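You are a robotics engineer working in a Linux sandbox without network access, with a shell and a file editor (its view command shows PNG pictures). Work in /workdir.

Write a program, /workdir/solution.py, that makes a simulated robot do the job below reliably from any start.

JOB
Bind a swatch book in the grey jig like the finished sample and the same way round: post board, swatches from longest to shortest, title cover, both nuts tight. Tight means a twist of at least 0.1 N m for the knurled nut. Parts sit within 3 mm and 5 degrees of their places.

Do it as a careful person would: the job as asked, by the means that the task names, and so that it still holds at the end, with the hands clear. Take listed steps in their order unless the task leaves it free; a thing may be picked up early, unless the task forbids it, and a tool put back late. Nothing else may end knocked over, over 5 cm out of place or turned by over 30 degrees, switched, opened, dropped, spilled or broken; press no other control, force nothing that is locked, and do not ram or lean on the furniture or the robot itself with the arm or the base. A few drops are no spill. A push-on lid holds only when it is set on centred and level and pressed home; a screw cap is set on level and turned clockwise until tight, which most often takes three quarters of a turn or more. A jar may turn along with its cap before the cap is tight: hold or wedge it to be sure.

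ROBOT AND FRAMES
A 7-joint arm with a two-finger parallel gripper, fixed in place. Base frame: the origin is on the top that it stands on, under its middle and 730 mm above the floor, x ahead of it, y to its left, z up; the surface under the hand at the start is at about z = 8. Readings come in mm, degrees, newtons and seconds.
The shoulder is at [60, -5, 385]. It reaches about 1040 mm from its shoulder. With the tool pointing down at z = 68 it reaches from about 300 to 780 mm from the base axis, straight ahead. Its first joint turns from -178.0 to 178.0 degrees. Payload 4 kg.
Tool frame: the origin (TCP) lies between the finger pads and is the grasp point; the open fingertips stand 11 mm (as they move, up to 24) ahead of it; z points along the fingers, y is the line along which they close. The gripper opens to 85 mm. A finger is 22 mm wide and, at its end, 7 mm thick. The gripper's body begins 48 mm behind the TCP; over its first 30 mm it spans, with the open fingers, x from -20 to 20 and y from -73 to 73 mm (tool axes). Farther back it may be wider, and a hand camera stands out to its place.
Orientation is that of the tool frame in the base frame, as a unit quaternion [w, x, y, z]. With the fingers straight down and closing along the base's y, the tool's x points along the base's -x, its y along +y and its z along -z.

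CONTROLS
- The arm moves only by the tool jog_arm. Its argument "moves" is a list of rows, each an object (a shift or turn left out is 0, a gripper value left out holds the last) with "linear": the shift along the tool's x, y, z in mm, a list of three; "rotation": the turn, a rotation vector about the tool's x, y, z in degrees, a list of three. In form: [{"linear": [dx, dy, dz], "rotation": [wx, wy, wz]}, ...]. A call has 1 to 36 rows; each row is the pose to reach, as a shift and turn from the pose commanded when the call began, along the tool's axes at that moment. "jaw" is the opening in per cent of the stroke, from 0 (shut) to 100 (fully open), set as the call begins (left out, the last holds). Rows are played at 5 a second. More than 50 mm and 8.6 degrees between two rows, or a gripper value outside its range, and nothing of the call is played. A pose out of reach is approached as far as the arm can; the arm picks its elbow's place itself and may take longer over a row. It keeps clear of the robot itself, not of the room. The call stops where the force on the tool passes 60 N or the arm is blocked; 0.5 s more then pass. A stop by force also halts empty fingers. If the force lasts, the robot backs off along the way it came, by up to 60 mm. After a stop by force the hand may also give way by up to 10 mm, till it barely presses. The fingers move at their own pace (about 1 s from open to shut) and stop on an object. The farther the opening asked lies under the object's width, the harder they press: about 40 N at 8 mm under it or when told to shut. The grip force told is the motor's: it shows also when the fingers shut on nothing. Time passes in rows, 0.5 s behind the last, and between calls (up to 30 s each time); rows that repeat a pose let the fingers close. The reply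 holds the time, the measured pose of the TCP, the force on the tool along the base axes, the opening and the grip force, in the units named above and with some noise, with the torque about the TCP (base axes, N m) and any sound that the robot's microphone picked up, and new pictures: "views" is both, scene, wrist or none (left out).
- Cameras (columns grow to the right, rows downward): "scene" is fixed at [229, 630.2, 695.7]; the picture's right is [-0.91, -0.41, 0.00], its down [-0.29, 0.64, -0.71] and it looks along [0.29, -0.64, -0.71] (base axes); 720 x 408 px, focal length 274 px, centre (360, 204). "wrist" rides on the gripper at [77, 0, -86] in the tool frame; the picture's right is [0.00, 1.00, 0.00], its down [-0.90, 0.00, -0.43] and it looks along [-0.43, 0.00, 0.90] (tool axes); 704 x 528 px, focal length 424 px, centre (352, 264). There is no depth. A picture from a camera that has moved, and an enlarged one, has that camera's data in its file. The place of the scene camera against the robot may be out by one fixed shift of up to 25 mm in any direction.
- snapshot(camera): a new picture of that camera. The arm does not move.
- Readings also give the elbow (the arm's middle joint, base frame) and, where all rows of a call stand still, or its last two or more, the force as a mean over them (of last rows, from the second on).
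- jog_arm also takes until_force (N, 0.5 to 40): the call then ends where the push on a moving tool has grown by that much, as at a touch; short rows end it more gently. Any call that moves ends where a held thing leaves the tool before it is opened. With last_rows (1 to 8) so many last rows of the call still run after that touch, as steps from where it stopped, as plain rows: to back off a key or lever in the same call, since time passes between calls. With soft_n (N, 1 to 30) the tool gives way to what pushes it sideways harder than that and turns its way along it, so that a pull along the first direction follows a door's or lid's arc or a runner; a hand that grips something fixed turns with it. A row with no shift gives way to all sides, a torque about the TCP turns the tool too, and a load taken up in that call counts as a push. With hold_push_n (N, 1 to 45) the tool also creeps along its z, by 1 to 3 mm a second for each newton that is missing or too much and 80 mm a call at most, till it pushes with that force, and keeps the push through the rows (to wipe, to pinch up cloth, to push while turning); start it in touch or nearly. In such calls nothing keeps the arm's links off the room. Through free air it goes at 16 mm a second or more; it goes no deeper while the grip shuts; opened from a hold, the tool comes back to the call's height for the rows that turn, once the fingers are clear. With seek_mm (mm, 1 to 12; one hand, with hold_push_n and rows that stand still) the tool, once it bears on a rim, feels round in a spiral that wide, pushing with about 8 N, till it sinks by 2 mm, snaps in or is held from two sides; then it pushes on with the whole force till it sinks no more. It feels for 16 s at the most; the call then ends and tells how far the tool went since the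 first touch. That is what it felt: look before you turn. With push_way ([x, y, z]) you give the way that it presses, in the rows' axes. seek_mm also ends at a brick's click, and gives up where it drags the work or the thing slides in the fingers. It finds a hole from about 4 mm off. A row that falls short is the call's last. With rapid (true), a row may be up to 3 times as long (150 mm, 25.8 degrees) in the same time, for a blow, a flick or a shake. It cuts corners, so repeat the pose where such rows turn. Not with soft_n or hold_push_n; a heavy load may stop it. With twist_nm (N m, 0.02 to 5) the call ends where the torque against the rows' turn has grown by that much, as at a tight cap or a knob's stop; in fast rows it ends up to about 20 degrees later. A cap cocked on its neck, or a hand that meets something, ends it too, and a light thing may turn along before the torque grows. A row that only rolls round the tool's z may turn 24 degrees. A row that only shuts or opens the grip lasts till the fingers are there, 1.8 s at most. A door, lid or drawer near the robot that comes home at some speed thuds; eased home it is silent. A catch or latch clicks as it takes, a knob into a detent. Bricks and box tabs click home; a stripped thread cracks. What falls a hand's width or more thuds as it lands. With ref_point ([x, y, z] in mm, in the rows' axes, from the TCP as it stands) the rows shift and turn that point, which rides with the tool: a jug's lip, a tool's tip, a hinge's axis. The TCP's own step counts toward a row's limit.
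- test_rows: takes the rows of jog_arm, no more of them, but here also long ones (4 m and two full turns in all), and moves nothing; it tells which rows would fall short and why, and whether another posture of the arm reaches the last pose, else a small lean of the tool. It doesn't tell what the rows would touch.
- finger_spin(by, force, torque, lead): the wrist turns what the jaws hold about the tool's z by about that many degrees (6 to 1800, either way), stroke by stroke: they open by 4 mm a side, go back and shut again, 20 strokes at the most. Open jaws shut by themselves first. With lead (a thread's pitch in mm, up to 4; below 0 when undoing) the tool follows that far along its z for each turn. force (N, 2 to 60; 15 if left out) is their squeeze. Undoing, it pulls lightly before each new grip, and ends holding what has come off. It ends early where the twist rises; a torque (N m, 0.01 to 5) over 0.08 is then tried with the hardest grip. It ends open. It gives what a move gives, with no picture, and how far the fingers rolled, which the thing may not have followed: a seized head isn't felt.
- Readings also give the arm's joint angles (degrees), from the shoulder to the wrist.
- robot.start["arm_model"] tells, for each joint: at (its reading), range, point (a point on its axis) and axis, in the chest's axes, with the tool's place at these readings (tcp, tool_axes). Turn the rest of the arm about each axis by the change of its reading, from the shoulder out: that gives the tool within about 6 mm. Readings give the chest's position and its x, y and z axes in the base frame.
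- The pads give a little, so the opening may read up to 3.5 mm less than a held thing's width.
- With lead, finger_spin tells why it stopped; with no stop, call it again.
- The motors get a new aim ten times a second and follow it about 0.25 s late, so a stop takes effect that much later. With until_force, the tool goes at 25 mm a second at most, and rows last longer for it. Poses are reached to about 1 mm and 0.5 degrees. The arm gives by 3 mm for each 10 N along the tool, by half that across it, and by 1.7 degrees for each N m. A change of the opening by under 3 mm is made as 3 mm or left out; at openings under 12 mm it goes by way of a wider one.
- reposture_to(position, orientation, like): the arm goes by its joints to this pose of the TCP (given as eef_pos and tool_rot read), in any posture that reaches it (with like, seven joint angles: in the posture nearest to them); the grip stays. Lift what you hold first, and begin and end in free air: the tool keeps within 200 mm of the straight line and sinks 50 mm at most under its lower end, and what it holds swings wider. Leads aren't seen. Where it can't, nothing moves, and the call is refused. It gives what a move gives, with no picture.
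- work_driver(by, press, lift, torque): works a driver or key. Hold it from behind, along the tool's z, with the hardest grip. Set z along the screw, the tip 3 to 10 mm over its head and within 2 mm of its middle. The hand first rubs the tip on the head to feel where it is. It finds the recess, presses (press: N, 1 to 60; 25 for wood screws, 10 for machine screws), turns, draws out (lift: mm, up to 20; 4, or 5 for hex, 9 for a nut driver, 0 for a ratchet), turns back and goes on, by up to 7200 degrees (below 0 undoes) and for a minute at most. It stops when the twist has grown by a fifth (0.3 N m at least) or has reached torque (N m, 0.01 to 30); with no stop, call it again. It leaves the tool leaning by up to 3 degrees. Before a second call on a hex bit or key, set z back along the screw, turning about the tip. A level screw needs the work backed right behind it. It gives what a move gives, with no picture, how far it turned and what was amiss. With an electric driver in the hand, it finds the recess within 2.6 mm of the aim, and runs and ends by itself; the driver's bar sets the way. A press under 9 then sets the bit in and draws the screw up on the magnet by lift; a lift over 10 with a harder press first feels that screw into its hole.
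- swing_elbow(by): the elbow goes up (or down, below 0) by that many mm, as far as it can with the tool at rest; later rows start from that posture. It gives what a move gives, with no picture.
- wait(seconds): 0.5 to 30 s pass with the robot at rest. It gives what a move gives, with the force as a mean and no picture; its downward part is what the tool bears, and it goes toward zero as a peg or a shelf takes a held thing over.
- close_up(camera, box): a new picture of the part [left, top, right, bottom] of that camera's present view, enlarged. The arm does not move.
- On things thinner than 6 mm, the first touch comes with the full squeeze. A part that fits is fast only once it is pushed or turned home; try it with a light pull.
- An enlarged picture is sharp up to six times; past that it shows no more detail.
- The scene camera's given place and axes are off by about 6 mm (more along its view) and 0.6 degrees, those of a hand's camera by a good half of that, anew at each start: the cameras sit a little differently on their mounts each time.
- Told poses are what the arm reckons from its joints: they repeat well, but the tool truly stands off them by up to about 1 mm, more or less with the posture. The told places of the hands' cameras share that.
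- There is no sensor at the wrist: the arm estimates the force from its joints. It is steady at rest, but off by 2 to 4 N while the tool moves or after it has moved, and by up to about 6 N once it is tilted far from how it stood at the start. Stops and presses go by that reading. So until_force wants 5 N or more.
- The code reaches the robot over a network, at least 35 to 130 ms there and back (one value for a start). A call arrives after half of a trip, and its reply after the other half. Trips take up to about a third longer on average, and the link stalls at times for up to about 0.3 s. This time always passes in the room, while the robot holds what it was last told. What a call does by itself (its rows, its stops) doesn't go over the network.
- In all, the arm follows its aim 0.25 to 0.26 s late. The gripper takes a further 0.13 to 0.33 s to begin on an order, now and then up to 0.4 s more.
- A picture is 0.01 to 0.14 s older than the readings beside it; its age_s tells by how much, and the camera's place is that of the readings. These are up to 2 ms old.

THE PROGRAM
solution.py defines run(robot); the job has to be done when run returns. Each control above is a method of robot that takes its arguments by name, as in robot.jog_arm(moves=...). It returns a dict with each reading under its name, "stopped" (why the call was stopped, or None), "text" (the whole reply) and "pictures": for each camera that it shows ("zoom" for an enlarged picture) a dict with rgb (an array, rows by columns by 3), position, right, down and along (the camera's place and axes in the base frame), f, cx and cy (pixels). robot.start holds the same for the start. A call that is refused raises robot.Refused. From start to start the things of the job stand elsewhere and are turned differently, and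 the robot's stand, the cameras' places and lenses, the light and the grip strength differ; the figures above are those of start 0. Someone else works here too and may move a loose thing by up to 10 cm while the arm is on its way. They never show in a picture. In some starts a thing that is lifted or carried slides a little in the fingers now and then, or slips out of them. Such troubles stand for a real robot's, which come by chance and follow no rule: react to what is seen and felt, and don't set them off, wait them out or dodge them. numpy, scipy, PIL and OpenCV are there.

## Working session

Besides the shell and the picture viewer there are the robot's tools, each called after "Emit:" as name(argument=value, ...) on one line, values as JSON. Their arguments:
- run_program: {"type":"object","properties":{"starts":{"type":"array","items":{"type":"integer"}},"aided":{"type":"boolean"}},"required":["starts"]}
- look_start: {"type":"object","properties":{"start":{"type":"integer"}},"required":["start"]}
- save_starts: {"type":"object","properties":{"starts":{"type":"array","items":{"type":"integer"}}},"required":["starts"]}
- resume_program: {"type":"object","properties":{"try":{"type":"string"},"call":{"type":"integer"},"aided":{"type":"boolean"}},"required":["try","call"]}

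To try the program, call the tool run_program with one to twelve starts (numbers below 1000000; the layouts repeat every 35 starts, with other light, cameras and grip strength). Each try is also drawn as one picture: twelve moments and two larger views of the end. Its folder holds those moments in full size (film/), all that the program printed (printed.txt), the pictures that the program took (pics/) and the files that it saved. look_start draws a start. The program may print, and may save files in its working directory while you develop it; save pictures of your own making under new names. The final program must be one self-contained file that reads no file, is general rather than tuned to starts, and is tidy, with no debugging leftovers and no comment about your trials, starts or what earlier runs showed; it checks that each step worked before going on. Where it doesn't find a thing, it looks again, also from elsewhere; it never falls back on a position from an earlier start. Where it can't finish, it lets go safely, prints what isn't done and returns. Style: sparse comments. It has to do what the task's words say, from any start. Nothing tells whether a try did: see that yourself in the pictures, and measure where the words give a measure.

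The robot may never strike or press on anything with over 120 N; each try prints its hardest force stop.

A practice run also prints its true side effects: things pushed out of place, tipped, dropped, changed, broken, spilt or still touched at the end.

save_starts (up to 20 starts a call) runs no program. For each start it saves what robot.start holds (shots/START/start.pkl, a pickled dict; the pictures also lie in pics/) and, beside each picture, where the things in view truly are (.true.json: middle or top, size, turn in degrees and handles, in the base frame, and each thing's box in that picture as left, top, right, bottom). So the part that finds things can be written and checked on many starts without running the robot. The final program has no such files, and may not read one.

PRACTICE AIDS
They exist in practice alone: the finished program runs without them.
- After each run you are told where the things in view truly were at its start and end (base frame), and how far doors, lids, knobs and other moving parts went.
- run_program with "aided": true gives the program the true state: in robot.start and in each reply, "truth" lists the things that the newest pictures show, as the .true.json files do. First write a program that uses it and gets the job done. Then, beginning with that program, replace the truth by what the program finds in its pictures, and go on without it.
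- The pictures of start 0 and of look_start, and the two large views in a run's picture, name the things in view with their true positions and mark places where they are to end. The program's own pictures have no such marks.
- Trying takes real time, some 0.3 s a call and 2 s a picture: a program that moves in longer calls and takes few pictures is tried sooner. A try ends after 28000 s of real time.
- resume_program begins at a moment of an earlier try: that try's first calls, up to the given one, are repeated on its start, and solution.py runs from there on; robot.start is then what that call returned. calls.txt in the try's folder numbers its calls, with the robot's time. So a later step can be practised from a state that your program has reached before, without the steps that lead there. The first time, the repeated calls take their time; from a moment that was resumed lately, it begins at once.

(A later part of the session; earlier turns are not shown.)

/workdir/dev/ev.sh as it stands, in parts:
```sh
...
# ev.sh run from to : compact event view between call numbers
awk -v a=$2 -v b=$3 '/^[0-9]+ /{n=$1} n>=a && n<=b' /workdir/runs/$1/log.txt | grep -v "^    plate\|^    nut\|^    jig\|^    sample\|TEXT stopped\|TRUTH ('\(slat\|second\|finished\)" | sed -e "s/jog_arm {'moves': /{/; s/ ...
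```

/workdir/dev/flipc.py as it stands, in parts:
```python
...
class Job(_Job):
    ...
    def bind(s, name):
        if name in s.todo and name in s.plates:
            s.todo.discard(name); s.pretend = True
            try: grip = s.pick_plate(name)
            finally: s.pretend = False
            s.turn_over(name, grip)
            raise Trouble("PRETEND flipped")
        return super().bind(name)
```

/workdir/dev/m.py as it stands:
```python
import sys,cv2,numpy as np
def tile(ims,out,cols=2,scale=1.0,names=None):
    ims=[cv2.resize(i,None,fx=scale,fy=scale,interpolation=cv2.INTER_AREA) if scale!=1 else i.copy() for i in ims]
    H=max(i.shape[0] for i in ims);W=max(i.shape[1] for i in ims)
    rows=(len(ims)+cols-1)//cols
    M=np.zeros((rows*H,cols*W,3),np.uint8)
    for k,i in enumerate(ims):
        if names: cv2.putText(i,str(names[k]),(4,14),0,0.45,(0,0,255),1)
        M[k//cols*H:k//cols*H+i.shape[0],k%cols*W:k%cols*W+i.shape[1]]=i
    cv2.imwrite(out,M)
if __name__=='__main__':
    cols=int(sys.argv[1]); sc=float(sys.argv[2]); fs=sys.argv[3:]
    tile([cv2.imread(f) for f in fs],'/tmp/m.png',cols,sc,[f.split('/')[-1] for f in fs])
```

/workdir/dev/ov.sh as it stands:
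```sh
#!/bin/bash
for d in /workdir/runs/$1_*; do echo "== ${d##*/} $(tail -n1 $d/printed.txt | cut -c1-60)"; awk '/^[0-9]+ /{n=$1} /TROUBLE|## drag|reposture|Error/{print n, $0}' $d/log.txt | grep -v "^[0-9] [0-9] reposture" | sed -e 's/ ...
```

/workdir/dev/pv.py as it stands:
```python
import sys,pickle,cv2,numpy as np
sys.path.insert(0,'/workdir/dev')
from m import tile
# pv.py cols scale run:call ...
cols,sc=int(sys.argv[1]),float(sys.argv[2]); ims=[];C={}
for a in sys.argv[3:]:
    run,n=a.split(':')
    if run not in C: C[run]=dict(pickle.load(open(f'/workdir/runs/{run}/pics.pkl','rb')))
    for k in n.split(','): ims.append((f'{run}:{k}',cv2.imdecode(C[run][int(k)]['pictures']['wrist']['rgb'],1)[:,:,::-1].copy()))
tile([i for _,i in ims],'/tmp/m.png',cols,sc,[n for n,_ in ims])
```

Emit:
run_program(starts=[0,1,2,3,4,5,6,7,8,9,10,11], aided=true)

```text
start 0: the program ran to its end; ended at 1279 s after 411 calls; force stops 0; side effects: none; picture: runs/022_start0/film.png
truly, at the start (base frame, mm): post board middle [552.0, 199.0, 30.0], turned 36.0 degrees; paper swatch middle [272.0, 31.0, 10.0], turned -175.0 degrees; paper swatch middle [755.0, 125.0, 10.0], turned 177.0 degrees; paper swatch middle [258.0, 199.0, 10.0], turned -175.0 degrees; paper swatch middle [747.0, -43.0, 10.0], turned 177.0 degrees; paper swatch middle [280.0, -53.0, 10.0], turned -175.0 degrees; paper swatch middle [759.0, 209.0, 10.0], turned 177.0 degrees; paper swatch middle [751.0, 41.0, 10.0], turned 177.0 degrees; title cover middle [265.0, 115.0, 10.0], turned -175.0 degrees; knurled nut middle [842.0, 277.0, 6.0], turned 6.0 degrees; knurled nut middle [426.0, 139.0, 6.0], turned -161.0 degrees; finished sample middle [485.0, -157.0, 37.0], turned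 156.0 degrees; second left window handle middle [285.0, -329.0, 447.0], turned to 0.0 degrees (shut 0.0, open 90.0); second left window sash middle [539.0, -403.0, 585.0], turned to 0.0 degrees (shut 0.0, open 80.0)
truly, at the end (base frame, mm): post board middle [530.0, 40.0, 31.0], turned -180.0 degrees; paper swatch middle [535.0, 40.0, 13.0], turned -180.0 degrees; paper swatch middle [540.0, 40.0, 18.0], turned -180.0 degrees; paper swatch middle [545.0, 40.0, 22.0], turned -180.0 degrees; paper swatch middle [550.0, 40.0, 27.0], turned -180.0 degrees; paper swatch middle [555.0, 40.0, 31.0], turned 180.0 degrees; paper swatch middle [560.0, 40.0, 36.0], turned -180.0 degrees; paper swatch middle [565.0, 40.0, 40.0], turned -180.0 degrees; title cover middle [570.0, 40.0, 44.0], turned -180.0 degrees; knurled nut middle [502.0, 181.0, 11.0], turned -122.0 degrees; knurled nut middle [601.0, 25.0, 51.0], turned 170.0 degrees; slat rest middle [513.0, 227.0, 4.0], turned 179.0 degrees; slat rest middle [753.0, 83.0, 4.0], turned 177.0 degrees; slat rest middle [269.0, 73.0, 4.0], turned -175.0 degrees; finished sample middle [485.0, -157.0, 37.0], turned 156.0 degrees
truly, parts that move: second left window handle turns from 0 (shut) to 90 (open) degrees: 0 at the start, 0 to 0 on the way, 0 at the end; second left window sash turns from 0 (shut) to 80 (open) degrees: 0 at the start, 0 to 0 on the way, 0 at the end
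Stopped because no loose nut is to be seen. Not done: nut, nut.

start 1: the program ran to its end; ended at 453 s after 257 calls; force stops 0; side effects: none; picture: runs/022_start1/film.png
truly, at the start (base frame, mm): post board middle [526.0, 297.0, 31.0], turned -20.0 degrees; paper swatch middle [315.0, 115.0, 10.0], turned -171.0 degrees; paper swatch middle [769.0, 232.0, 10.0], turned 168.0 degrees; paper swatch middle [287.0, 280.0, 10.0], turned -171.0 degrees; paper swatch middle [734.0, 68.0, 10.0], turned 168.0 degrees; paper swatch middle [329.0, 32.0, 10.0], turned -171.0 degrees; paper swatch middle [786.0, 314.0, 10.0], turned 168.0 degrees; paper swatch middle [751.0, 150.0, 10.0], turned 168.0 degrees; title cover middle [301.0, 198.0, 10.0], turned -171.0 degrees; knurled nut middle [650.0, -107.0, 6.0], turned 72.0 degrees; knurled nut middle [279.0, 359.0, 6.0], turned -96.0 degrees; finished sample middle [517.0, -36.0, 37.0], turned 171.0 degrees; slat rest middle [308.0, 156.0, 4.0], turned -171.0 degrees; slat rest middle [572.0, 331.0, 4.0], turned 173.0 degrees; second left window handle middle [285.0, -229.0, 447.0], turned to 0.0 degrees (shut 0.0, open 90.0); slat rest middle [760.0, 191.0, 4.0], turned 168.0 degrees
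truly, at the end (base frame, mm): post board middle [530.0, 140.0, 31.0], turned -180.0 degrees; paper swatch middle [535.0, 140.0, 13.0], turned 180.0 degrees; paper swatch middle [541.0, 139.0, 18.0], turned 180.0 degrees; paper swatch middle [546.0, 139.0, 22.0], turned 180.0 degrees; paper swatch middle [551.0, 139.0, 26.0], turned 180.0 degrees; paper swatch middle [561.0, 140.0, 35.0], turned -180.0 degrees; paper swatch middle [566.0, 139.0, 40.0], turned -180.0 degrees; title cover middle [552.0, 270.0, 6.0], turned -62.0 degrees; knurled nut middle [650.0, -107.0, 6.0], turned 72.0 degrees; knurled nut middle [279.0, 359.0, 6.0], turned -96.0 degrees; slat rest middle [572.0, 331.0, 4.0], turned 173.0 degrees; slat rest middle [760.0, 189.0, 4.0], turned 168.0 degrees; slat rest middle [307.0, 158.0, 4.0], turned -170.0 degrees; finished sample middle [517.0, -36.0, 37.0], turned 171.0 degrees
truly, parts that move: second left window handle turns from 0 (shut) to 90 (open) degrees: 0 at the start, 0 to 0 on the way, 0 at the end; second left window sash turns from 0 (shut) to 80 (open) degrees: 0 at the start, 0 to 0 on the way, 0 at the end
Stopped because the arm fell short. Not done: title cover, nut, nut.

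start 2: the program ran to its end; ended at 694 s after 350 calls; force stops 0; side effects: none; picture: runs/022_start2/film.png
truly, at the start (base frame, mm): post board middle [545.0, 303.0, 31.0], turned 145.0 degrees; paper swatch middle [307.0, 115.0, 10.0], turned -162.0 degrees; paper swatch middle [736.0, 248.0, 10.0], turned 180.0 degrees; paper swatch middle [255.0, 275.0, 10.0], turned -162.0 degrees; paper swatch middle [735.0, 80.0, 10.0], turned 180.0 degrees; paper swatch middle [333.0, 35.0, 10.0], turned -162.0 degrees; paper swatch middle [736.0, 332.0, 10.0], turned 180.0 degrees; paper swatch middle [736.0, 164.0, 10.0], turned 180.0 degrees; title cover middle [281.0, 195.0, 10.0], turned -162.0 degrees; knurled nut middle [332.0, 381.0, 6.0], turned 112.0 degrees; knurled nut middle [553.0, 76.0, 6.0], turned -84.0 degrees; finished sample middle [536.0, -16.0, 37.0], turned 167.0 degrees; second left window handle middle [285.0, -229.0, 447.0], turned to 0.0 degrees (shut 0.0, open 90.0); second left window sash middle [539.0, -303.0, 585.0], turned to 0.0 degrees (shut 0.0, open 80.0)
truly, at the end (base frame, mm): post board middle [530.0, 140.0, 31.0], turned 180.0 degrees; paper swatch middle [535.0, 140.0, 13.0], turned -180.0 degrees; paper swatch middle [541.0, 140.0, 18.0], turned -180.0 degrees; paper swatch middle [546.0, 141.0, 22.0], turned 180.0 degrees; paper swatch middle [551.0, 140.0, 26.0], turned 180.0 degrees; paper swatch middle [556.0, 140.0, 31.0], turned 180.0 degrees; paper swatch middle [561.0, 139.0, 35.0], turned 180.0 degrees; paper swatch middle [565.0, 141.0, 40.0], turned 180.0 degrees; title cover middle [421.0, 255.0, 2.0], turned -53.0 degrees; knurled nut middle [332.0, 381.0, 6.0], turned 112.0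 degrees; slat rest middle [534.0, 326.0, 4.0], turned 172.0 degrees; slat rest middle [294.0, 155.0, 4.0], turned -162.0 degrees; finished sample middle [536.0, -16.0, 37.0], turned 167.0 degrees; slat rest middle [736.0, 206.0, 4.0], turned 180.0 degrees
truly, parts that move: second left window handle turns from 0 (shut) to 90 (open) degrees: 0 at the start, 0 to 0 on the way, 0 at the end; second left window sash turns from 0 (shut) to 80 (open) degrees: 0 at the start, 0 to 0 on the way, 0 at the end
Stopped because the arm fell short. Not done: title cover, nut, nut.

start 3: the program ran to its end; ended at 1022 s after 343 calls; force stops 0; side effects: none; picture: runs/022_start3/film.png
truly, at the start (base frame, mm): post board middle [499.0, 169.0, 31.0], turned -94.0 degrees; paper swatch middle [301.0, 128.0, 10.0], turned 171.0 degrees; paper swatch middle [777.0, 148.0, 10.0], turned 170.0 degrees; paper swatch middle [328.0, 294.0, 10.0], turned 171.0 degrees; paper swatch middle [748.0, -18.0, 10.0], turned 170.0 degrees; paper swatch middle [287.0, 45.0, 10.0], turned 171.0 degrees; paper swatch middle [792.0, 230.0, 10.0], turned 170.0 degrees; paper swatch middle [763.0, 65.0, 10.0], turned 170.0 degrees; title cover middle [315.0, 211.0, 10.0], turned 171.0 degrees; knurled nut middle [654.0, 114.0, 6.0], turned 163.0 degrees; knurled nut middle [608.0, 81.0, 6.0], turned -171.0 degrees; slat rest middle [308.0, 170.0, 4.0], turned 171.0 degrees; slat rest middle [530.0, 320.0, 4.0], turned -180.0 degrees; finished sample middle [530.0, -52.0, 37.0], turned -165.0 degrees; second left window handle middle [285.0, -229.0, 447.0], turned to 0.0 degrees (shut 0.0, open 90.0)
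truly, at the end (base frame, mm): post board middle [530.0, 140.0, 31.0], turned 180.0 degrees; paper swatch middle [535.0, 140.0, 13.0], turned 180.0 degrees; paper swatch middle [540.0, 140.0, 18.0], turned 180.0 degrees; paper swatch middle [545.0, 140.0, 22.0], turned 179.0 degrees; paper swatch middle [549.0, 140.0, 27.0], turned -179.0 degrees; paper swatch middle [554.0, 140.0, 31.0], turned -179.0 degrees; paper swatch middle [560.0, 140.0, 36.0], turned 180.0 degrees; paper swatch middle [565.0, 140.0, 40.0], turned -179.0 degrees; title cover middle [570.0, 140.0, 44.0], turned 180.0 degrees; knurled nut middle [539.0, 125.0, 51.0], turned 137.0 degrees; knurled nut middle [601.0, 125.0, 51.0], turned 92.0 degrees; finished sample middle [530.0, -52.0, 37.0], turned -165.0 degrees; slat rest middle [530.0, 320.0, 4.0], turned 180.0 degrees; slat rest middle [770.0, 106.0, 4.0], turned 170.0 degrees; slat rest middle [308.0, 170.0, 4.0], turned 171.0 degrees
truly, parts that move: second left window handle turns from 0 (shut) to 90 (open) degrees: 0 at the start, 0 to 0 on the way, 0 at the end; second left window sash turns from 0 (shut) to 80 (open) degrees: 0 at the start, 0 to 0 on the way, 0 at the end
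The swatch book is bound and both nuts are tight.

start 4: the program ran to its end; ended at 844 s after 268 calls; force stops 0; side effects: none; picture: runs/022_start4/film.png
truly, at the start (base frame, mm): post board middle [512.0, 288.0, 31.0], turned 165.0 degrees; paper swatch middle [331.0, 107.0, 10.0], turned -178.0 degrees; paper swatch middle [728.0, 171.0, 10.0], turned 180.0 degrees; paper swatch middle [326.0, 275.0, 10.0], turned -178.0 degrees; paper swatch middle [728.0, 3.0, 10.0], turned 180.0 degrees; paper swatch middle [333.0, 23.0, 10.0], turned -178.0 degrees; paper swatch middle [729.0, 255.0, 10.0], turned 180.0 degrees; paper swatch middle [728.0, 87.0, 10.0], turned 180.0 degrees; title cover middle [328.0, 191.0, 10.0], turned -178.0 degrees; knurled nut middle [835.0, 192.0, 6.0], turned 52.0 degrees; knurled nut middle [510.0, 80.0, 6.0], turned 122.0 degrees; slat rest middle [512.0, 288.0, 4.0], turned 165.0 degrees; slat rest middle [329.0, 149.0, 4.0], turned -178.0 degrees
truly, at the end (base frame, mm): post board middle [530.0, 140.0, 31.0], turned 180.0 degrees; paper swatch middle [534.0, 140.0, 13.0], turned 180.0 degrees; paper swatch middle [540.0, 140.0, 18.0], turned 180.0 degrees; paper swatch middle [545.0, 140.0, 22.0], turned 179.0 degrees; paper swatch middle [549.0, 140.0, 27.0], turned 179.0 degrees; paper swatch middle [555.0, 140.0, 31.0], turned 179.0 degrees; paper swatch middle [560.0, 140.0, 36.0], turned 179.0 degrees; paper swatch middle [564.0, 140.0, 40.0], turned 180.0 degrees; title cover middle [569.0, 140.0, 44.0], turned 180.0 degrees; knurled nut middle [539.0, 125.0, 51.0], turned 35.0 degrees; knurled nut middle [601.0, 125.0, 51.0], turned 35.0 degrees; finished sample middle [522.0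, -43.0, 37.0], turned -175.0 degrees; slat rest middle [512.0, 288.0, 4.0], turned 165.0 degrees; slat rest middle [729.0, 133.0, 4.0], turned 180.0 degrees; slat rest middle [329.0, 149.0, 4.0], turned -178.0 degrees
truly, parts that move: second left window sash turns from 0 (shut) to 80 (open) degrees: 0 at the start, 0 to 0 on the way, 0 at the end
The swatch book is bound and both nuts are tight.

start 5: the program ran to its end; ended at 945 s after 315 calls; force stops 0; side effects: none; picture: runs/022_start5/film.png
truly, at the start (base frame, mm): post board middle [605.0, 268.0, 31.0], turned -60.0 degrees; paper swatch middle [272.0, 154.0, 10.0], turned -169.0 degrees; paper swatch middle [777.0, 157.0, 10.0], turned -174.0 degrees; paper swatch middle [240.0, 319.0, 10.0], turned -169.0 degrees; paper swatch middle [794.0, -10.0, 10.0], turned -174.0 degrees; paper swatch middle [287.0, 72.0, 10.0], turned -169.0 degrees; paper swatch middle [769.0, 241.0, 10.0], turned -174.0 degrees; paper swatch middle [785.0, 73.0, 10.0], turned -174.0 degrees; title cover middle [256.0, 237.0, 10.0], turned -169.0 degrees; knurled nut middle [513.0, 191.0, 6.0], turned -18.0 degrees; knurled nut middle [473.0, 214.0, 6.0], turned -98.0 degrees; second left window handle middle [285.0, -229.0, 447.0], turned to 0.0 degrees (shut 0.0, open 90.0); finished sample middle [498.0, -31.0, 37.0], turned -151.0 degrees; second left window sash middle [539.0, -303.0, 585.0], turned to 0.0 degrees (shut 0.0, open 80.0)
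truly, at the end (base frame, mm): post board middle [530.0, 140.0, 31.0], turned 180.0 degrees; paper swatch middle [535.0, 140.0, 13.0], turned -180.0 degrees; paper swatch middle [540.0, 140.0, 18.0], turned 180.0 degrees; paper swatch middle [545.0, 140.0, 22.0], turned 180.0 degrees; paper swatch middle [550.0, 141.0, 27.0], turned 179.0 degrees; paper swatch middle [555.0, 141.0, 31.0], turned 180.0 degrees; paper swatch middle [560.0, 140.0, 36.0], turned 180.0 degrees; paper swatch middle [566.0, 140.0, 40.0], turned 180.0 degrees; title cover middle [571.0, 140.0, 44.0], turned 180.0 degrees; knurled nut middle [601.0, 125.0, 51.0], turned -171.0 degrees; knurled nut middle [539.0, 125.0, 51.0], turned -134.0 degrees; finished sample middle [498.0, -31.0, 37.0], turned -151.0 degrees; slat rest middle [530.0, 320.0, 4.0], turned 180.0 degrees; slat rest middle [781.0, 115.0, 4.0], turned -174.0 degrees; slat rest middle [264.0, 196.0, 4.0], turned -169.0 degrees
truly, parts that move: second left window handle turns from 0 (shut) to 90 (open) degrees: 0 at the start, 0 to 0 on the way, 0 at the end; second left window sash turns from 0 (shut) to 80 (open) degrees: 0 at the start, 0 to 0 on the way, 0 at the end
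The swatch book is bound and both nuts are tight.

start 6: the program ran to its end; ended at 988 s after 324 calls; force stops 0; side effects: none; picture: runs/022_start6/film.png
truly, at the start (base frame, mm): post board middle [606.0, 171.0, 30.0], turned 114.0 degrees; paper swatch middle [313.0, 70.0, 10.0], turned 170.0 degrees; paper swatch middle [783.0, 103.0, 10.0], turned -179.0 degrees; paper swatch middle [341.0, 235.0, 10.0], turned 170.0 degrees; paper swatch middle [788.0, -65.0, 10.0], turned -179.0 degrees; paper swatch middle [298.0, -13.0, 10.0], turned 170.0 degrees; paper swatch middle [781.0, 187.0, 10.0], turned -179.0 degrees; paper swatch middle [786.0, 19.0, 10.0], turned -179.0 degrees; title cover middle [327.0, 153.0, 10.0], turned 170.0 degrees; knurled nut middle [583.0, -34.0, 6.0], turned 53.0 degrees; knurled nut middle [473.0, 137.0, 6.0], turned -115.0 degrees; slat rest middle [530.0, 220.0, 4.0], turned 180.0 degrees; slat rest middle [320.0, 111.0, 4.0], turned 170.0 degrees
truly, at the end (base frame, mm): post board middle [530.0, 40.0, 31.0], turned 180.0 degrees; paper swatch middle [535.0, 40.0, 13.0], turned 180.0 degrees; paper swatch middle [540.0, 40.0, 18.0], turned 180.0 degrees; paper swatch middle [545.0, 40.0, 22.0], turned 180.0 degrees; paper swatch middle [550.0, 40.0, 27.0], turned 180.0 degrees; paper swatch middle [555.0, 40.0, 31.0], turned 180.0 degrees; paper swatch middle [560.0, 39.0, 36.0], turned 180.0 degrees; paper swatch middle [565.0, 40.0, 40.0], turned 179.0 degrees; title cover middle [570.0, 39.0, 44.0], turned 180.0 degrees; knurled nut middle [539.0, 25.0, 51.0], turned 28.0 degrees; knurled nut middle [601.0, 25.0, 51.0], turned -133.0 degrees; finished sample middle [508.0, -135.0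, 37.0], turned 176.0 degrees; slat rest middle [530.0, 220.0, 4.0], turned -180.0 degrees; slat rest middle [319.0, 110.0, 4.0], turned 170.0 degrees; slat rest middle [784.0, 61.0, 4.0], turned -179.0 degrees
The swatch book is bound and both nuts are tight.

start 7: the program ran to its end; ended at 1043 s after 361 calls; force stops 0; side effects: none; picture: runs/022_start7/film.png
truly, at the start (base frame, mm): post board middle [445.0, 227.0, 29.0], turned 65.0 degrees; paper swatch middle [262.0, 96.0, 10.0], turned 173.0 degrees; paper swatch middle [728.0, 69.0, 10.0], turned -180.0 degrees; paper swatch middle [283.0, 263.0, 10.0], turned 173.0 degrees; paper swatch middle [729.0, -99.0, 10.0], turned -180.0 degrees; paper swatch middle [251.0, 13.0, 10.0], turned 173.0 degrees; paper swatch middle [728.0, 153.0, 10.0], turned -180.0 degrees; paper swatch middle [728.0, -15.0, 10.0], turned -180.0 degrees; title cover middle [273.0, 179.0, 10.0], turned 173.0 degrees; knurled nut middle [551.0, 190.0, 6.0], turned 110.0 degrees; knurled nut middle [559.0, 140.0, 6.0], turned -72.0 degrees; finished sample middle [464.0, -83.0, 37.0], turned -177.0 degrees; slat rest middle [728.0, 27.0, 4.0], turned -180.0 degrees; slat rest middle [495.0, 274.0, 4.0], turned 172.0 degrees; slat rest middle [267.0, 138.0, 4.0], turned 173.0 degrees
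truly, at the end (base frame, mm): post board middle [530.0, 90.0, 31.0], turned 180.0 degrees; paper swatch middle [535.0, 90.0, 13.0], turned 180.0 degrees; paper swatch middle [541.0, 90.0, 18.0], turned 180.0 degrees; paper swatch middle [545.0, 90.0, 22.0], turned 180.0 degrees; paper swatch middle [550.0, 91.0, 27.0], turned 179.0 degrees; paper swatch middle [555.0, 91.0, 31.0], turned -180.0 degrees; paper swatch middle [561.0, 90.0, 36.0], turned -180.0 degrees; paper swatch middle [565.0, 91.0, 40.0], turned 180.0 degrees; title cover middle [571.0, 90.0, 44.0], turned 180.0 degrees; knurled nut middle [539.0, 75.0, 51.0], turned 146.0 degrees; knurled nut middle [601.0, 75.0, 51.0], turned -142.0 degrees; finished sample middle [464.0, -83.0, 37.0], turned -177.0 degrees; slat rest middle [728.0, 27.0, 4.0], turned -180.0 degrees; slat rest middle [493.0, 280.0, 4.0], turned 173.0 degrees; slat rest middle [267.0, 139.0, 4.0], turned 173.0 degrees
truly, parts that move: second left window handle turns from 0 (shut) to 90 (open) degrees: 0 at the start, 0 to 0 on the way, 0 at the end; second left window sash turns from 0 (shut) to 80 (open) degrees: 0 at the start, 0 to 0 on the way, 0 at the end
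The swatch book is bound and both nuts are tight.

start 8: the program ran to its end; ended at 915 s after 309 calls; force stops 0; side effects: none; picture: runs/022_start8/film.png
truly, at the start (base frame, mm): post board middle [609.0, -19.0, 29.0], turned -120.0 degrees; paper swatch middle [284.0, -239.0, 10.0], turned -161.0 degrees; paper swatch middle [764.0, -186.0, 10.0], turned 172.0 degrees; paper swatch middle [230.0, -80.0, 10.0], turned -161.0 degrees; paper swatch middle [742.0, -353.0, 10.0], turned 172.0 degrees; paper swatch middle [312.0, -318.0, 10.0], turned -161.0 degrees; paper swatch middle [775.0, -103.0, 10.0], turned 172.0 degrees; paper swatch middle [753.0, -270.0, 10.0], turned 172.0 degrees; title cover middle [257.0, -159.0, 10.0], turned -161.0 degrees; knurled nut middle [738.0, -18.0, 6.0], turned -5.0 degrees; knurled nut middle [421.0, 4.0, 6.0], turned 164.0 degrees; slat rest middle [530.0, 20.0, 4.0], turned -180.0 degrees
truly, at the end (base frame, mm): post board middle [530.0, -160.0, 31.0], turned 180.0 degrees; paper swatch middle [535.0, -160.0, 13.0], turned 180.0 degrees; paper swatch middle [540.0, -160.0, 18.0], turned 180.0 degrees; paper swatch middle [545.0, -160.0, 22.0], turned 180.0 degrees; paper swatch middle [550.0, -160.0, 27.0], turned 180.0 degrees; paper swatch middle [555.0, -160.0, 31.0], turned 180.0 degrees; paper swatch middle [560.0, -160.0, 36.0], turned 180.0 degrees; paper swatch middle [565.0, -160.0, 40.0], turned 180.0 degrees; title cover middle [570.0, -160.0, 44.0], turned 180.0 degrees; knurled nut middle [539.0, -175.0, 51.0], turned -34.0 degrees; knurled nut middle [601.0, -175.0, 51.0], turned 134.0 degrees; finished sample middle [503.0, -277.0, 37.0], turned -167.0 degrees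; slat rest middle [530.0, 20.0, 4.0], turned -180.0 degrees; slat rest middle [760.0, -228.0, 4.0], turned 173.0 degrees; slat rest middle [269.0, -195.0, 4.0], turned -161.0 degrees
truly, parts that move: second left window handle turns from 0 (shut) to 90 (open) degrees: 0 at the start, 0 to 0 on the way, 0 at the end; second left window sash turns from 0 (shut) to 80 (open) degrees: 0 at the start, 0 to 0 on the way, 0 at the end
The swatch book is bound and both nuts are tight.

start 9: the program ran to its end; ended at 963 s after 343 calls; force stops 0; side effects: none; picture: runs/022_start9/film.png
truly, at the start (base frame, mm): post board middle [544.0, 152.0, 31.0], turned 105.0 degrees; paper swatch middle [257.0, 163.0, 10.0], turned 170.0 degrees; paper swatch middle [755.0, 103.0, 10.0], turned -180.0 degrees; paper swatch middle [287.0, 328.0, 10.0], turned 170.0 degrees; paper swatch middle [755.0, -65.0, 10.0], turned -180.0 degrees; paper swatch middle [242.0, 80.0, 10.0], turned 170.0 degrees; paper swatch middle [755.0, 187.0, 10.0], turned -180.0 degrees; paper swatch middle [755.0, 19.0, 10.0], turned -180.0 degrees; title cover middle [272.0, 246.0, 10.0], turned 170.0 degrees; knurled nut middle [383.0, 219.0, 6.0], turned -19.0 degrees; knurled nut middle [425.0, 199.0, 6.0], turned -65.0 degrees; slat rest middle [530.0, 320.0, 4.0], turned -180.0 degrees; finished sample middle [524.0, -39.0, 37.0], turned 167.0 degrees; slat rest middle [265.0, 204.0, 4.0], turned 170.0 degrees; slat rest middle [755.0, 61.0, 4.0], turned -180.0 degrees
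truly, at the end (base frame, mm): post board middle [530.0, 140.0, 31.0], turned 180.0 degrees; paper swatch middle [535.0, 140.0, 13.0], turned 180.0 degrees; paper swatch middle [541.0, 140.0, 18.0], turned 180.0 degrees; paper swatch middle [546.0, 140.0, 22.0], turned 180.0 degrees; paper swatch middle [550.0, 140.0, 27.0], turned 180.0 degrees; paper swatch middle [555.0, 140.0, 31.0], turned 180.0 degrees; paper swatch middle [561.0, 139.0, 36.0], turned 180.0 degrees; paper swatch middle [566.0, 140.0, 40.0], turned 179.0 degrees; title cover middle [571.0, 140.0, 44.0], turned 179.0 degrees; knurled nut middle [539.0, 125.0, 51.0], turned -40.0 degrees; knurled nut middle [601.0, 125.0, 51.0], turned -37.0 degrees; finished sample middle [524.0, -39.0, 37.0], turned 167.0 degrees; slat rest middle [530.0, 320.0, 4.0], turned -180.0 degrees; slat rest middle [755.0, 61.0, 4.0], turned -180.0 degrees; slat rest middle [265.0, 204.0, 4.0], turned 170.0 degrees
truly, parts that move: second left window handle turns from 0 (shut) to 90 (open) degrees: 0 at the start, 0 to 0 on the way, 0 at the end; second left window sash turns from 0 (shut) to 80 (open) degrees: 0 at the start, 0 to 0 on the way, 0 at the end
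The swatch book is bound and both nuts are tight.

start 10: the program ran to its end; ended at 1134 s after 399 calls; force stops 0; side effects: none; picture: runs/022_start10/film.png
truly, at the start (base frame, mm): post board middle [520.0, 281.0, 31.0], turned -172.0 degrees; paper swatch middle [271.0, 141.0, 10.0], turned 159.0 degrees; paper swatch middle [736.0, 194.0, 10.0], turned -177.0 degrees; paper swatch middle [331.0, 298.0, 10.0], turned 159.0 degrees; paper swatch middle [745.0, 26.0, 10.0], turned -177.0 degrees; paper swatch middle [241.0, 63.0, 10.0], turned 159.0 degrees; paper swatch middle [732.0, 278.0, 10.0], turned -177.0 degrees; paper swatch middle [741.0, 110.0, 10.0], turned -177.0 degrees; title cover middle [301.0, 220.0, 10.0], turned 159.0 degrees; knurled nut middle [495.0, 204.0, 6.0], turned 2.0 degrees; knurled nut middle [435.0, 85.0, 6.0], turned 93.0 degrees; slat rest middle [508.0, 294.0, 4.0], turned -161.0 degrees; slat rest middle [286.0, 180.0, 4.0], turned 159.0 degrees; slat rest middle [739.0, 152.0, 4.0], turned -177.0 degrees; finished sample middle [526.0, -40.0, 37.0], turned -175.0 degrees
truly, at the end (base frame, mm): post board middle [530.0, 140.0, 31.0], turned 180.0 degrees; paper swatch middle [535.0, 140.0, 13.0], turned 180.0 degrees; paper swatch middle [541.0, 140.0, 18.0], turned 180.0 degrees; paper swatch middle [546.0, 140.0, 22.0], turned -180.0 degrees; paper swatch middle [550.0, 140.0, 27.0], turned 180.0 degrees; paper swatch middle [555.0, 141.0, 31.0], turned 180.0 degrees; paper swatch middle [560.0, 141.0, 36.0], turned 180.0 degrees; paper swatch middle [565.0, 141.0, 40.0], turned 180.0 degrees; title cover middle [570.0, 140.0, 44.0], turned 180.0 degrees; knurled nut middle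 [601.0, 125.0, 51.0], turned 128.0 degrees; knurled nut middle [539.0, 125.0, 51.0], turned 39.0 degrees; finished sample middle [526.0, -40.0, 37.0], turned -175.0 degrees; slat rest middle [555.0, 292.0, 4.0], turned -164.0 degrees; slat rest middle [739.0, 152.0, 4.0], turned -177.0 degrees; slat rest middle [285.0, 181.0, 4.0], turned 159.0 degrees
truly, parts that move: second left window sash turns from 0 (shut) to 80 (open) degrees: 0 at the start, 0 to 0 on the way, 0 at the end
The swatch book is bound and both nuts are tight.

start 11: the program ran to its end; ended at 1017 s after 347 calls; force stops 1, the hardest at 60 N; side effects: none; picture: runs/022_start11/film.png
truly, at the start (base frame, mm): post board middle [555.0, 285.0, 31.0], turned 166.0 degrees; paper swatch middle [312.0, 106.0, 10.0], turned 179.0 degrees; paper swatch middle [763.0, 192.0, 10.0], turned 175.0 degrees; paper swatch middle [315.0, 274.0, 10.0], turned 179.0 degrees; paper swatch middle [749.0, 24.0, 10.0], turned 175.0 degrees; paper swatch middle [310.0, 22.0, 10.0], turned 179.0 degrees; paper swatch middle [769.0, 276.0, 10.0], turned 175.0 degrees; paper swatch middle [756.0, 108.0, 10.0], turned 175.0 degrees; title cover middle [313.0, 190.0, 10.0], turned 179.0 degrees; knurled nut middle [847.0, 334.0, 6.0], turned 164.0 degrees; knurled nut middle [483.0, 76.0, 6.0], turned -148.0 degrees; finished sample middle [503.0, -63.0, 37.0], turned 168.0 degrees; second left window sash middle [539.0, -303.0, 585.0], turned to 0.0 degrees (shut 0.0, open 80.0); slat rest middle [759.0, 150.0, 4.0], turned 175.0 degrees
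truly, at the end (base frame, mm): post board middle [530.0, 140.0, 31.0], turned 180.0 degrees; paper swatch middle [535.0, 140.0, 13.0], turned 180.0 degrees; paper swatch middle [540.0, 141.0, 18.0], turned 179.0 degrees; paper swatch middle [545.0, 140.0, 22.0], turned 179.0 degrees; paper swatch middle [550.0, 139.0, 27.0], turned 180.0 degrees; paper swatch middle [555.0, 140.0, 31.0], turned 180.0 degrees; paper swatch middle [560.0, 139.0, 36.0], turned 180.0 degrees; paper swatch middle [565.0, 140.0, 40.0], turned 180.0 degrees; title cover middle [570.0, 140.0, 44.0], turned 179.0 degrees; knurled nut middle [539.0, 125.0, 51.0], turned 131.0 degrees; knurled nut middle [601.0, 125.0, 51.0], turned 135.0 degrees; finished sample middle [503.0, -63.0, 37.0], turned 168.0 degrees; slat rest middle [524.0, 325.0, 4.0], turned -158.0 degrees; slat rest middle [759.0, 150.0, 4.0], turned 175.0 degrees; slat rest middle [313.0, 148.0, 4.0], turned 179.0 degrees
truly, parts that move: second left window sash turns from 0 (shut) to 80 (open) degrees: 0 at the start, 0 to 0 on the way, 0 at the end
The swatch book is bound and both nuts are tight.
```

```bash
cd /workdir; dev/ov.sh 022 | sed 's/PRETEND flipped/P/g; s/the [a-z ]* lay face down/FD/g' | cut -c1-700
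```

```text
== 022_start0 Stopped because no loose nut is to be seen. Not done: nut, n
93 yellow INJ;143 pink INJ;154 pink SLIP 9:;219 0 SLIP 2:;235 0 INJ;278 1 INJ;294 1 INJ;304 1 the nut has moved;319 1 no loose nut is to be seen;333 1 no loose nut is to be seen;349 1 no loose nut is to be seen;365 1 no loose nut is to be seen;381 1 no loose nut is to be seen;393 1 something is in the way beside the nut;410 1 no loose nut is to be seen;
== 022_start1 Stopped because the arm fell short. Not done: title cover, n
36 purple INJ;124 orange INJ;174 red INJ;208 title cover P;221 title cover the rows must be a list of 1 to 36 entries;225 title cover the arm fell short;229 title cover the arm fell short;233 title cover the arm fell short;237 title cover the arm fell short;241 title cover the arm fell short;245 title cover the arm fell short;249 title cover the arm fell short;253 title cover the arm fell short;
== 022_start10 The swatch book is bound and both nuts are tight.
110 orange INJ;182 title cover P;186 drag [ 21.65 -12.5 0. ];194 drag [24.15 -6.47 0. ];202 drag [24.15 -6.47 0. ];210 drag [ 12.5 -21.65 0. ];218 drag [ -6.47 -24.15 0. ];226 drag [ -6.47 -24.15 0. ];233 title cover the title cover cannot be reached;244 title cover the rows must be a list of 1 to 36 entries;277 0 INJ;
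== 022_start11 The swatch book is bound and both nuts are tight.
37 purple INJ;41 drag [17.68 17.68 0. ];99 green INJ;108 green the fingers missed the green;140 yellow INJ;175 orange INJ;179 drag [55. 95.26 0. ];299 1 INJ;
== 022_start2 Stopped because the arm fell short. Not done: title cover, n
21 post board INJ;73 blue INJ;142 orange INJ;194 red INJ;198 drag [ 0. 60. 0.];206 drag [-15.53 57.96 0. ];214 drag [-20. 34.64 0. ];222 drag [-73.61 42.5 0. ];230 drag [73.61 42.5 0. ];238 drag [73.61 42.5 0. ];245 red the red cannot be reached;277 title cover P;281 drag [24.15 -6.47 0. ];292 title cover something is in the way beside the title cover;299 title cover something is in the way beside the title cover;304 reposture;305 drag [24.15 -6.47 0. ];322 title cover the rows must be a list of 1 to 36 entries;326 title cover the arm fell short;330 title cover the arm fell short;334 title cover the arm fell short;338 title cover the arm fell short;342 title cover the arm fell short;346 titl
== 022_start3 The swatch book is bound and both nuts are tight.
33 purple INJ;106 yellow INJ;110 drag [82.1 22. 0. ];145 orange INJ;177 pink INJ;230 title cover P;248 title cover FD;254 title cover the title cover has moved;285 0 INJ;
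== 022_start4 The swatch book is bound and both nuts are tight.
33 purple INJ;160 red INJ;
== 022_start5 The swatch book is bound and both nuts are tight.
22 post board INJ;70 blue INJ;105 green INJ;155 orange INJ;224 title cover INJ;
== 022_start6 The swatch book is bound and both nuts are tight.
52 blue SLIP 4:;65 blue INJ;69 drag [106.25 28.47 0. ];202 title cover P;219 title cover FD;250 0 INJ;293 1 INJ;
== 022_start7 The swatch book is bound and both nuts are tight.
33 purple INJ;64 blue INJ;96 green INJ;128 yellow INJ;159 orange INJ;210 red INJ;214 drag [-95.26 55. 0. ];222 drag [-42.5 73.61 0. ];277 0 INJ;
== 022_start8 The swatch book is bound and both nuts are tight.
33 purple INJ;85 green INJ;117 yellow INJ;149 orange INJ;200 red INJ;
== 022_start9 The swatch book is bound and both nuts are tight.
34 purple INJ;123 orange INJ;153 pink SLIP 6:;182 red SLIP 5:;213 title cover INJ;236 title cover SLIP 4:;294 1 INJ;
```

```bash
cd /workdir; awk '/^[0-9]+ /{n=$1} n>=216 && n<=229' runs/022_start1/log.txt | grep -v "^    plate\|TRUTH" | sed -e "s/jog_arm {'moves': /{/; s/ M \[[^]]*\]//" | cut -c1-200; awk '/^[0-9]+ /{n=$1} n>=240 && n<=250' runs/022_start10/log.txt | grep -v "^    plate\|TRUTH" | sed -e "s/jog_arm {'moves': /{/; s/ M \[[^]]*\]//" | cut -c1-200
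```

```text
216 {1} t 406.1 [497.4, 255.8, 21.4] F [2.0, 1.5, 0.6] w 66.4 0.1 q [69, 64, 35, 114, 41, -8, -108] 
217 {5, 'jaw': 56.9} t 408.3 [498.1, 255.9, 23.3] F [1.1, -0.9, 5.3] w 54.0 24.3 q [69, 65, 36, 114, 41, -8, -108] 
218 {7} t 410.3 [498.4, 255.5, 105.9] F [2.2, 0.8, -0.8] w 54.0 24.0 q [64, 49, 29, 115, 44, 4, -102] 
## lane [569.49 226.32   0.     0.     0.   114.13] 2.6
219 {1} t 412.0 [498.3, 255.2, 126.7] F [2.1, 1.2, -1.0] w 54.0 24.6 q [62, 46, 27, 116, 44, 7, -100] 
220 {36} t 419.9 [552.9, 260.3, 126.4] F [3.6, -1.1, -3.2] w 54.0 24.2 q [78, 89, 75, 64, 154, -75, -96] 
221 {4} t 421.3 [556.8, 252.6, 100.7] F [3.9, -0.4, -3.3] w 54.0 24.2 q [78, 100, 80, 56, 154, -82, -102] 
## TROUBLE ('title cover',) the rows must be a list of 1 to 36 entries
222 {22, 'jaw': 77.5} t 426.4 [557.1, 252.9, 100.8] F [1.3, -1.2, 4.6] w 66.0 0.1 q [60, 126, 88, 124, 166, 118, -99] 
      TEXT out of reach, approached as far as the arm can: row 19 (row 19: joint 2, 6 at its end (1 is at the shoulder); short by 0.0 mm and 8.0 degrees) | heard: thud
223 {2} t 427.2 [557.3, 253.0, 100.9] F [1.2, -1.1, 4.5] w 66.0 0.1 q [60, 126, 88, 124, 166, 117, -99] 
      TEXT out of reach, approached as far as the arm can: row 1 (row 1: joint 2, 6 at its end (1 is at the shoulder); short by 10.0 mm and 0.0 degrees)
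224 {2} t 428.0 [557.3, 253.0, 100.9] F [1.3, -1.2, 4.6] w 66.0 0.0 q [60, 126, 88, 124, 166, 117, -99] 
      TEXT out of reach, approached as far as the arm can: row 1 (row 1: joint 2, 6 at its end (1 is at the shoulder); short by 10.0 mm and 0.0 degrees)
225 {5} t 428.8 [557.5, 255.2, 110.2] F [2.4, -0.7, 3.9] w 66.0 0.0 q [60, 126, 90, 125, 166, 117, -101] 
      TEXT out of reach, approached as far as the arm can: row 1 (row 1: joint 2, 6 at its end (1 is at the shoulder); short by 21.0 mm and 0.0 degrees)
## TROUBLE ('title cover',) the arm fell short
226 {2} t 429.5 [557.4, 255.1, 110.0] F [2.4, -0.7, 4.0] w 66.0 0.1 q [60, 126, 90, 125, 166, 117, -101] 
      TEXT out of reach, approached as far as the arm can: row 1 (row 1: joint 2, 6 at its end (1 is at the shoulder); short by 10.0 mm and 0.0 degrees)
227 {2} t 430.3 [557.4, 255.2, 110.0] F [2.5, -0.8, 4.0] w 66.0 0.0 q [60, 126, 90, 125, 166, 117, -101] 
      TEXT out of reach, approached as far as the arm can: row 1 (row 1: joint 2, 6 at its end (1 is at the shoulder); short by 10.0 mm and 0.0 degrees)
228 {2} t 431.1 [557.4, 255.2, 110.0] F [2.5, -0.8, 4.0] w 66.0 0.0 q [60, 126, 90, 125, 166, 117, -101] 
      TEXT out of reach, approached as far as the arm can: row 1 (row 1: joint 2, 6 at its end (1 is at the shoulder); short by 10.0 mm and 0.0 degrees)
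229 {5} t 431.9 [557.9, 257.4, 118.1] F [1.0, -0.4, 3.5] w 66.0 0.0 q [60, 126, 92, 126, 167, 118, -103] 
      TEXT out of reach, approached as far as the arm can: row 1 (row 1: joint 2, 6 at its end (1 is at the shoulder); short by 20.0 mm and 0.0 degrees)
## TROUBLE ('title cover',) the arm fell short
240 {5, 'jaw': 56.9} t 464.0 [610.2, 229.0, 23.1] F [-3.1, -2.5, 3.9] w 54.0 17.1 q [48, 64, 23, 97, 38, 5, -94] 
241 {7} t 466.0 [610.8, 228.2, 106.4] F [-1.6, -1.8, 1.0] w 54.0 17.2 q [43, 52, 16, 99, 41, 15, -90] 
## lane [640.69 234.41   0.     0.     0.   130.66] 3.3
242 {1} t 468.0 [609.9, 229.0, 118.8] F [-0.8, -1.3, 0.2] w 54.0 17.2 q [43, 50, 15, 99, 41, 17, -89] 
243 {34} t 475.6 [599.8, 281.6, 119.5] F [-0.9, -0.7, 0.7] w 54.0 17.1 q [58, 64, 45, 74, 153, -52, -68] 
244 {9} t 477.9 [622.5, 255.8, 94.4] F [-0.3, -2.2, 0.9] w 54.0 16.7 q [80, 102, 81, 65, 153, -60, -92] 
## TROUBLE ('title cover',) the rows must be a list of 1 to 36 entries
245 {22, 'jaw': 77.5} t 484.1 [622.4, 254.9, 94.0] F [-0.9, -1.5, 0.9] w 66.5 0.1 q [46, 126, 101, 104, -16, -118, 83] 
      TEXT out of reach, approached as far as the arm can: row 18 (row 18: joint 2, 6 at its end (1 is at the shoulder); short by 1.0 mm and 7.0 degrees) | heard: thud
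246 {22} t 489.7 [619.6, 248.5, 97.3] F [-0.3, -3.4, -0.3] w 66.5 0.0 q [48, 102, 65, 2, -8, 113, 64] 
      TEXT out of reach, approached as far as the arm can: row 22 (row 22: joint 4 at its end (1 is at the shoulder); short by 0.0 mm and 7.0 degrees)
247 {2} t 490.5 [618.1, 251.2, 98.7] F [-0.5, -2.5, 0.1] w 66.5 0.0 q [48, 101, 65, 2, -8, 113, 64] 
      TEXT out of reach, approached as far as the arm can: row 1 (row 1: joint 4 at its end (1 is at the shoulder); short by 7.0 mm and 0.0 degrees)
248 {2} t 491.5 [617.8, 251.1, 135.0] F [-0.4, -1.5, -1.2] w 66.5 0.0 q [55, 96, 64, 18, -6, 106, 68] 
249 {21, 'jaw': 100.0, 'views': 'wrist'} t 496.2 [598.7, 248.3, 230.0] F [-0.3, -0.6, -0.8] w 85.2 0.0 q [61, 52, 62, 88, -50, 55, 10] 
## grip title cover [  0.     0.    18.99 180.     0.     0.  ] 1.2
250 {24, 'jaw': 77.5, 'views': 'wrist'} t 501.9 [601.6, 271.3, 149.8] F [-0.7, -0.9, -0.5] w 66.5 0.0 q [40, 56, 29, 70, -28, 60, 125] 
## hover title cover [603.67 271.97   7.05  -4.1    2.18 134.33] 0.9
## title 1704 [107.18 238.41]
## grip title cover [  -6.     -0.71   18.01 -177.95    0.      0.  ] 2.0
```

```bash
cd /workdir; awk '/^[0-9]+ /{n=$1} /slat rest.*\(\[5/{print n,$0}' runs/022_start10/log.txt | cut -c1-120 | uniq -f1 | head; awk '/^[0-9]+ /{n=$1} /slat rest.*\(\[5/{print n,$0}' runs/022_start11/log.txt | cut -c1-120 | uniq -f1| head; grep -B3 -A3 "60 N\|passed" runs/022_start11/log.txt | cut -c1-200 | head -20; python3 dev/pv.py 3 0.6 022_start10:185,193,217 022_start11:40,178 022_start0:319
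```

```text
5       TRUTH ('slat rest', (132.0, 76.0, 8.0)) ([508.0, 294.0, 4.0], -161.0, 0, [0.0, 8.0])
193       TRUTH ('slat rest', (132.0, 76.0, 8.0)) ([512.0, 294.0, 4.0], -160.0, 0, [0.0, 8.0])
201       TRUTH ('slat rest', (132.0, 76.0, 8.0)) ([532.0, 293.0, 4.0], -162.0, 0, [0.0, 8.0])
209       TRUTH ('slat rest', (132.0, 76.0, 8.0)) ([554.0, 292.0, 4.0], -163.0, 0, [0.0, 8.0])
217       TRUTH ('slat rest', (132.0, 76.0, 8.0)) ([555.0, 291.0, 4.0], -163.0, 0, [0.0, 8.0])
225       TRUTH ('slat rest', (132.0, 76.0, 8.0)) ([555.0, 290.0, 4.0], -163.0, 0, [0.0, 8.0])
249       TRUTH ('slat rest', (132.0, 76.0, 8.0)) ([555.0, 291.0, 4.0], -163.0, 0, [0.0, 8.0])
257       TRUTH ('slat rest', (132.0, 76.0, 8.0)) ([555.0, 290.0, 4.0], -163.0, 0, [0.0, 8.0])
280       TRUTH ('slat rest', (132.0, 76.0, 8.0)) ([555.0, 291.0, 4.0], -163.0, 0, [0.0, 8.0])
291       TRUTH ('slat rest', (132.0, 76.0, 8.0)) ([555.0, 292.0, 4.0], -164.0, 0, [0.0, 8.0])
48       TRUTH ('slat rest', (132.0, 76.0, 8.0)) ([505.0, 272.0, 4.0], -177.0, 0, [0.0, 8.0])
57       TRUTH ('slat rest', (132.0, 76.0, 8.0)) ([505.0, 273.0, 4.0], -177.0, 0, [0.0, 8.0])
111       TRUTH ('slat rest', (132.0, 76.0, 8.0)) ([506.0, 274.0, 4.0], -178.0, 0, [0.0, 8.0])
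118       TRUTH ('slat rest', (132.0, 76.0, 8.0)) ([506.0, 271.0, 4.0], -180.0, 0, [0.0, 8.0])
152       TRUTH ('slat rest', (132.0, 76.0, 8.0)) ([505.0, 268.0, 4.0], -180.0, 0, [0.0, 8.0])
186       TRUTH ('slat rest', (132.0, 76.0, 8.0)) ([524.0, 325.0, 4.0], -158.0, 0, [0.0, 8.0])
181 jog_arm {'moves': 2} t 366.5 [543.3, 180.6, 81.2] F [1.4, -1.2, 0.2] M [-0.03, 0.27, 0.12] w 0.0 32.6 q [20, 52, 0, 92, 1, 36, -30] 
182 jog_arm {'moves': 22, 'until_force': 6.0} t 370.5 [543.4, 181.2, 52.7] F [2.0, 0.4, -1.5] M [0.02, 0.25, -0.1] w 0.0 32.9 q [20, 55, 0, 92, 1, 33, -30] stopped in row 17: the force on the tool cha
      TEXT stopped in row 17: the force on the tool changed by as much as was asked; the commanded pose now lies on the row's line, as far along as the tool got
183 jog_arm {'moves': 35, 'hold_push_n': 8.0, 'push_way': [0.0, 0.0, 0.9999999999999999]} t 372.8 [556.0, 202.3, 35.4] F [1.2, 0.9, 1.6] M [-0.02, 0.19, -0.07] w 1.9 0.2 q [22, 58, 0, 88, 0, 33, -31] 
      TEXT stops so far: 1, the hardest at 60 N | stopped in row 9: the force on the tool passed its limit at 60 N (the readings are from after the stop); the commanded pose is now the measured one
184 jog_arm {'moves': 1} t 373.8 [555.0, 202.2, 64.7] F [0.1, -0.4, -0.8] M [0.15, 0.13, 0.04] w 0.0 0.0 q [22, 55, 0, 88, 0, 37, -31] 
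      TEXT stops so far: 1, the hardest at 60 N
185 jog_arm {'moves': 3} t 375.1 [554.8, 202.2, 134.2] F [1.2, 2.5, -0.1] M [-0.54, 0.24, -0.05] w 0.0 0.0 q [22, 48, 0, 87, 0, 44, -31] 
      TEXT stops so far: 1, the hardest at 60 N
186 jog_arm {'moves': 7, 'jaw': 100.0, 'views': 'wrist'} t 377.2 [591.7, 283.7, 228.4] F [2.0, -0.7, 0.9] M [0.05, 0.34, 0.18] w 85.1 0.0 q [34, 41, 4, 83, 7, 44, -36] 
      TEXT stops so far: 1, the hardest at 60 N
      TRUTH ('post board', (174.0, 54.0, 46.0)) ([530.0, 140.0, 31.0], 180.0, 0, [8.0, 54.0])
      TRUTH ('paper swatch', (154.0, 54.0, 4.0)) ([541.0, 141.0, 18.0], 179.0, 0, [16.0, 20.0])
      TRUTH ('paper swatch', (124.0, 54.0, 4.0)) ([571.0, 245.0, 4.0], 149.0, 2, [0.0, 9.0])
--
    plate orange swatch BACK [585.13 237.12   3.53   0.29   0.08 -30.9 ] 0.31 [0.9, 0.9, 0.76, 0.93, 0.07, 0.0] 0.98
## grip orange swatch [-15.     0.    18.99 180.     0.     0.  ] 0.7
187 jog_arm {'moves': 8, 'jaw': 77.5, 'views': 'wrist'} t 379.8 [571.1, 244.2, 145.9] F [1.3, 0.7, 2.3] M [-0.02, 0.32, 0.19] w 66.4 0.0 q [29, 50, 6, 79, -6, 51, -52] 
      TEXT stops so far: 1, the hardest at 60 N
      TRUTH ('slat rest', (68.0, 330.0, 8.0)) ([759.0, 150.0, 4.0], 175.0, 0, [0.0, 8.0])
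```

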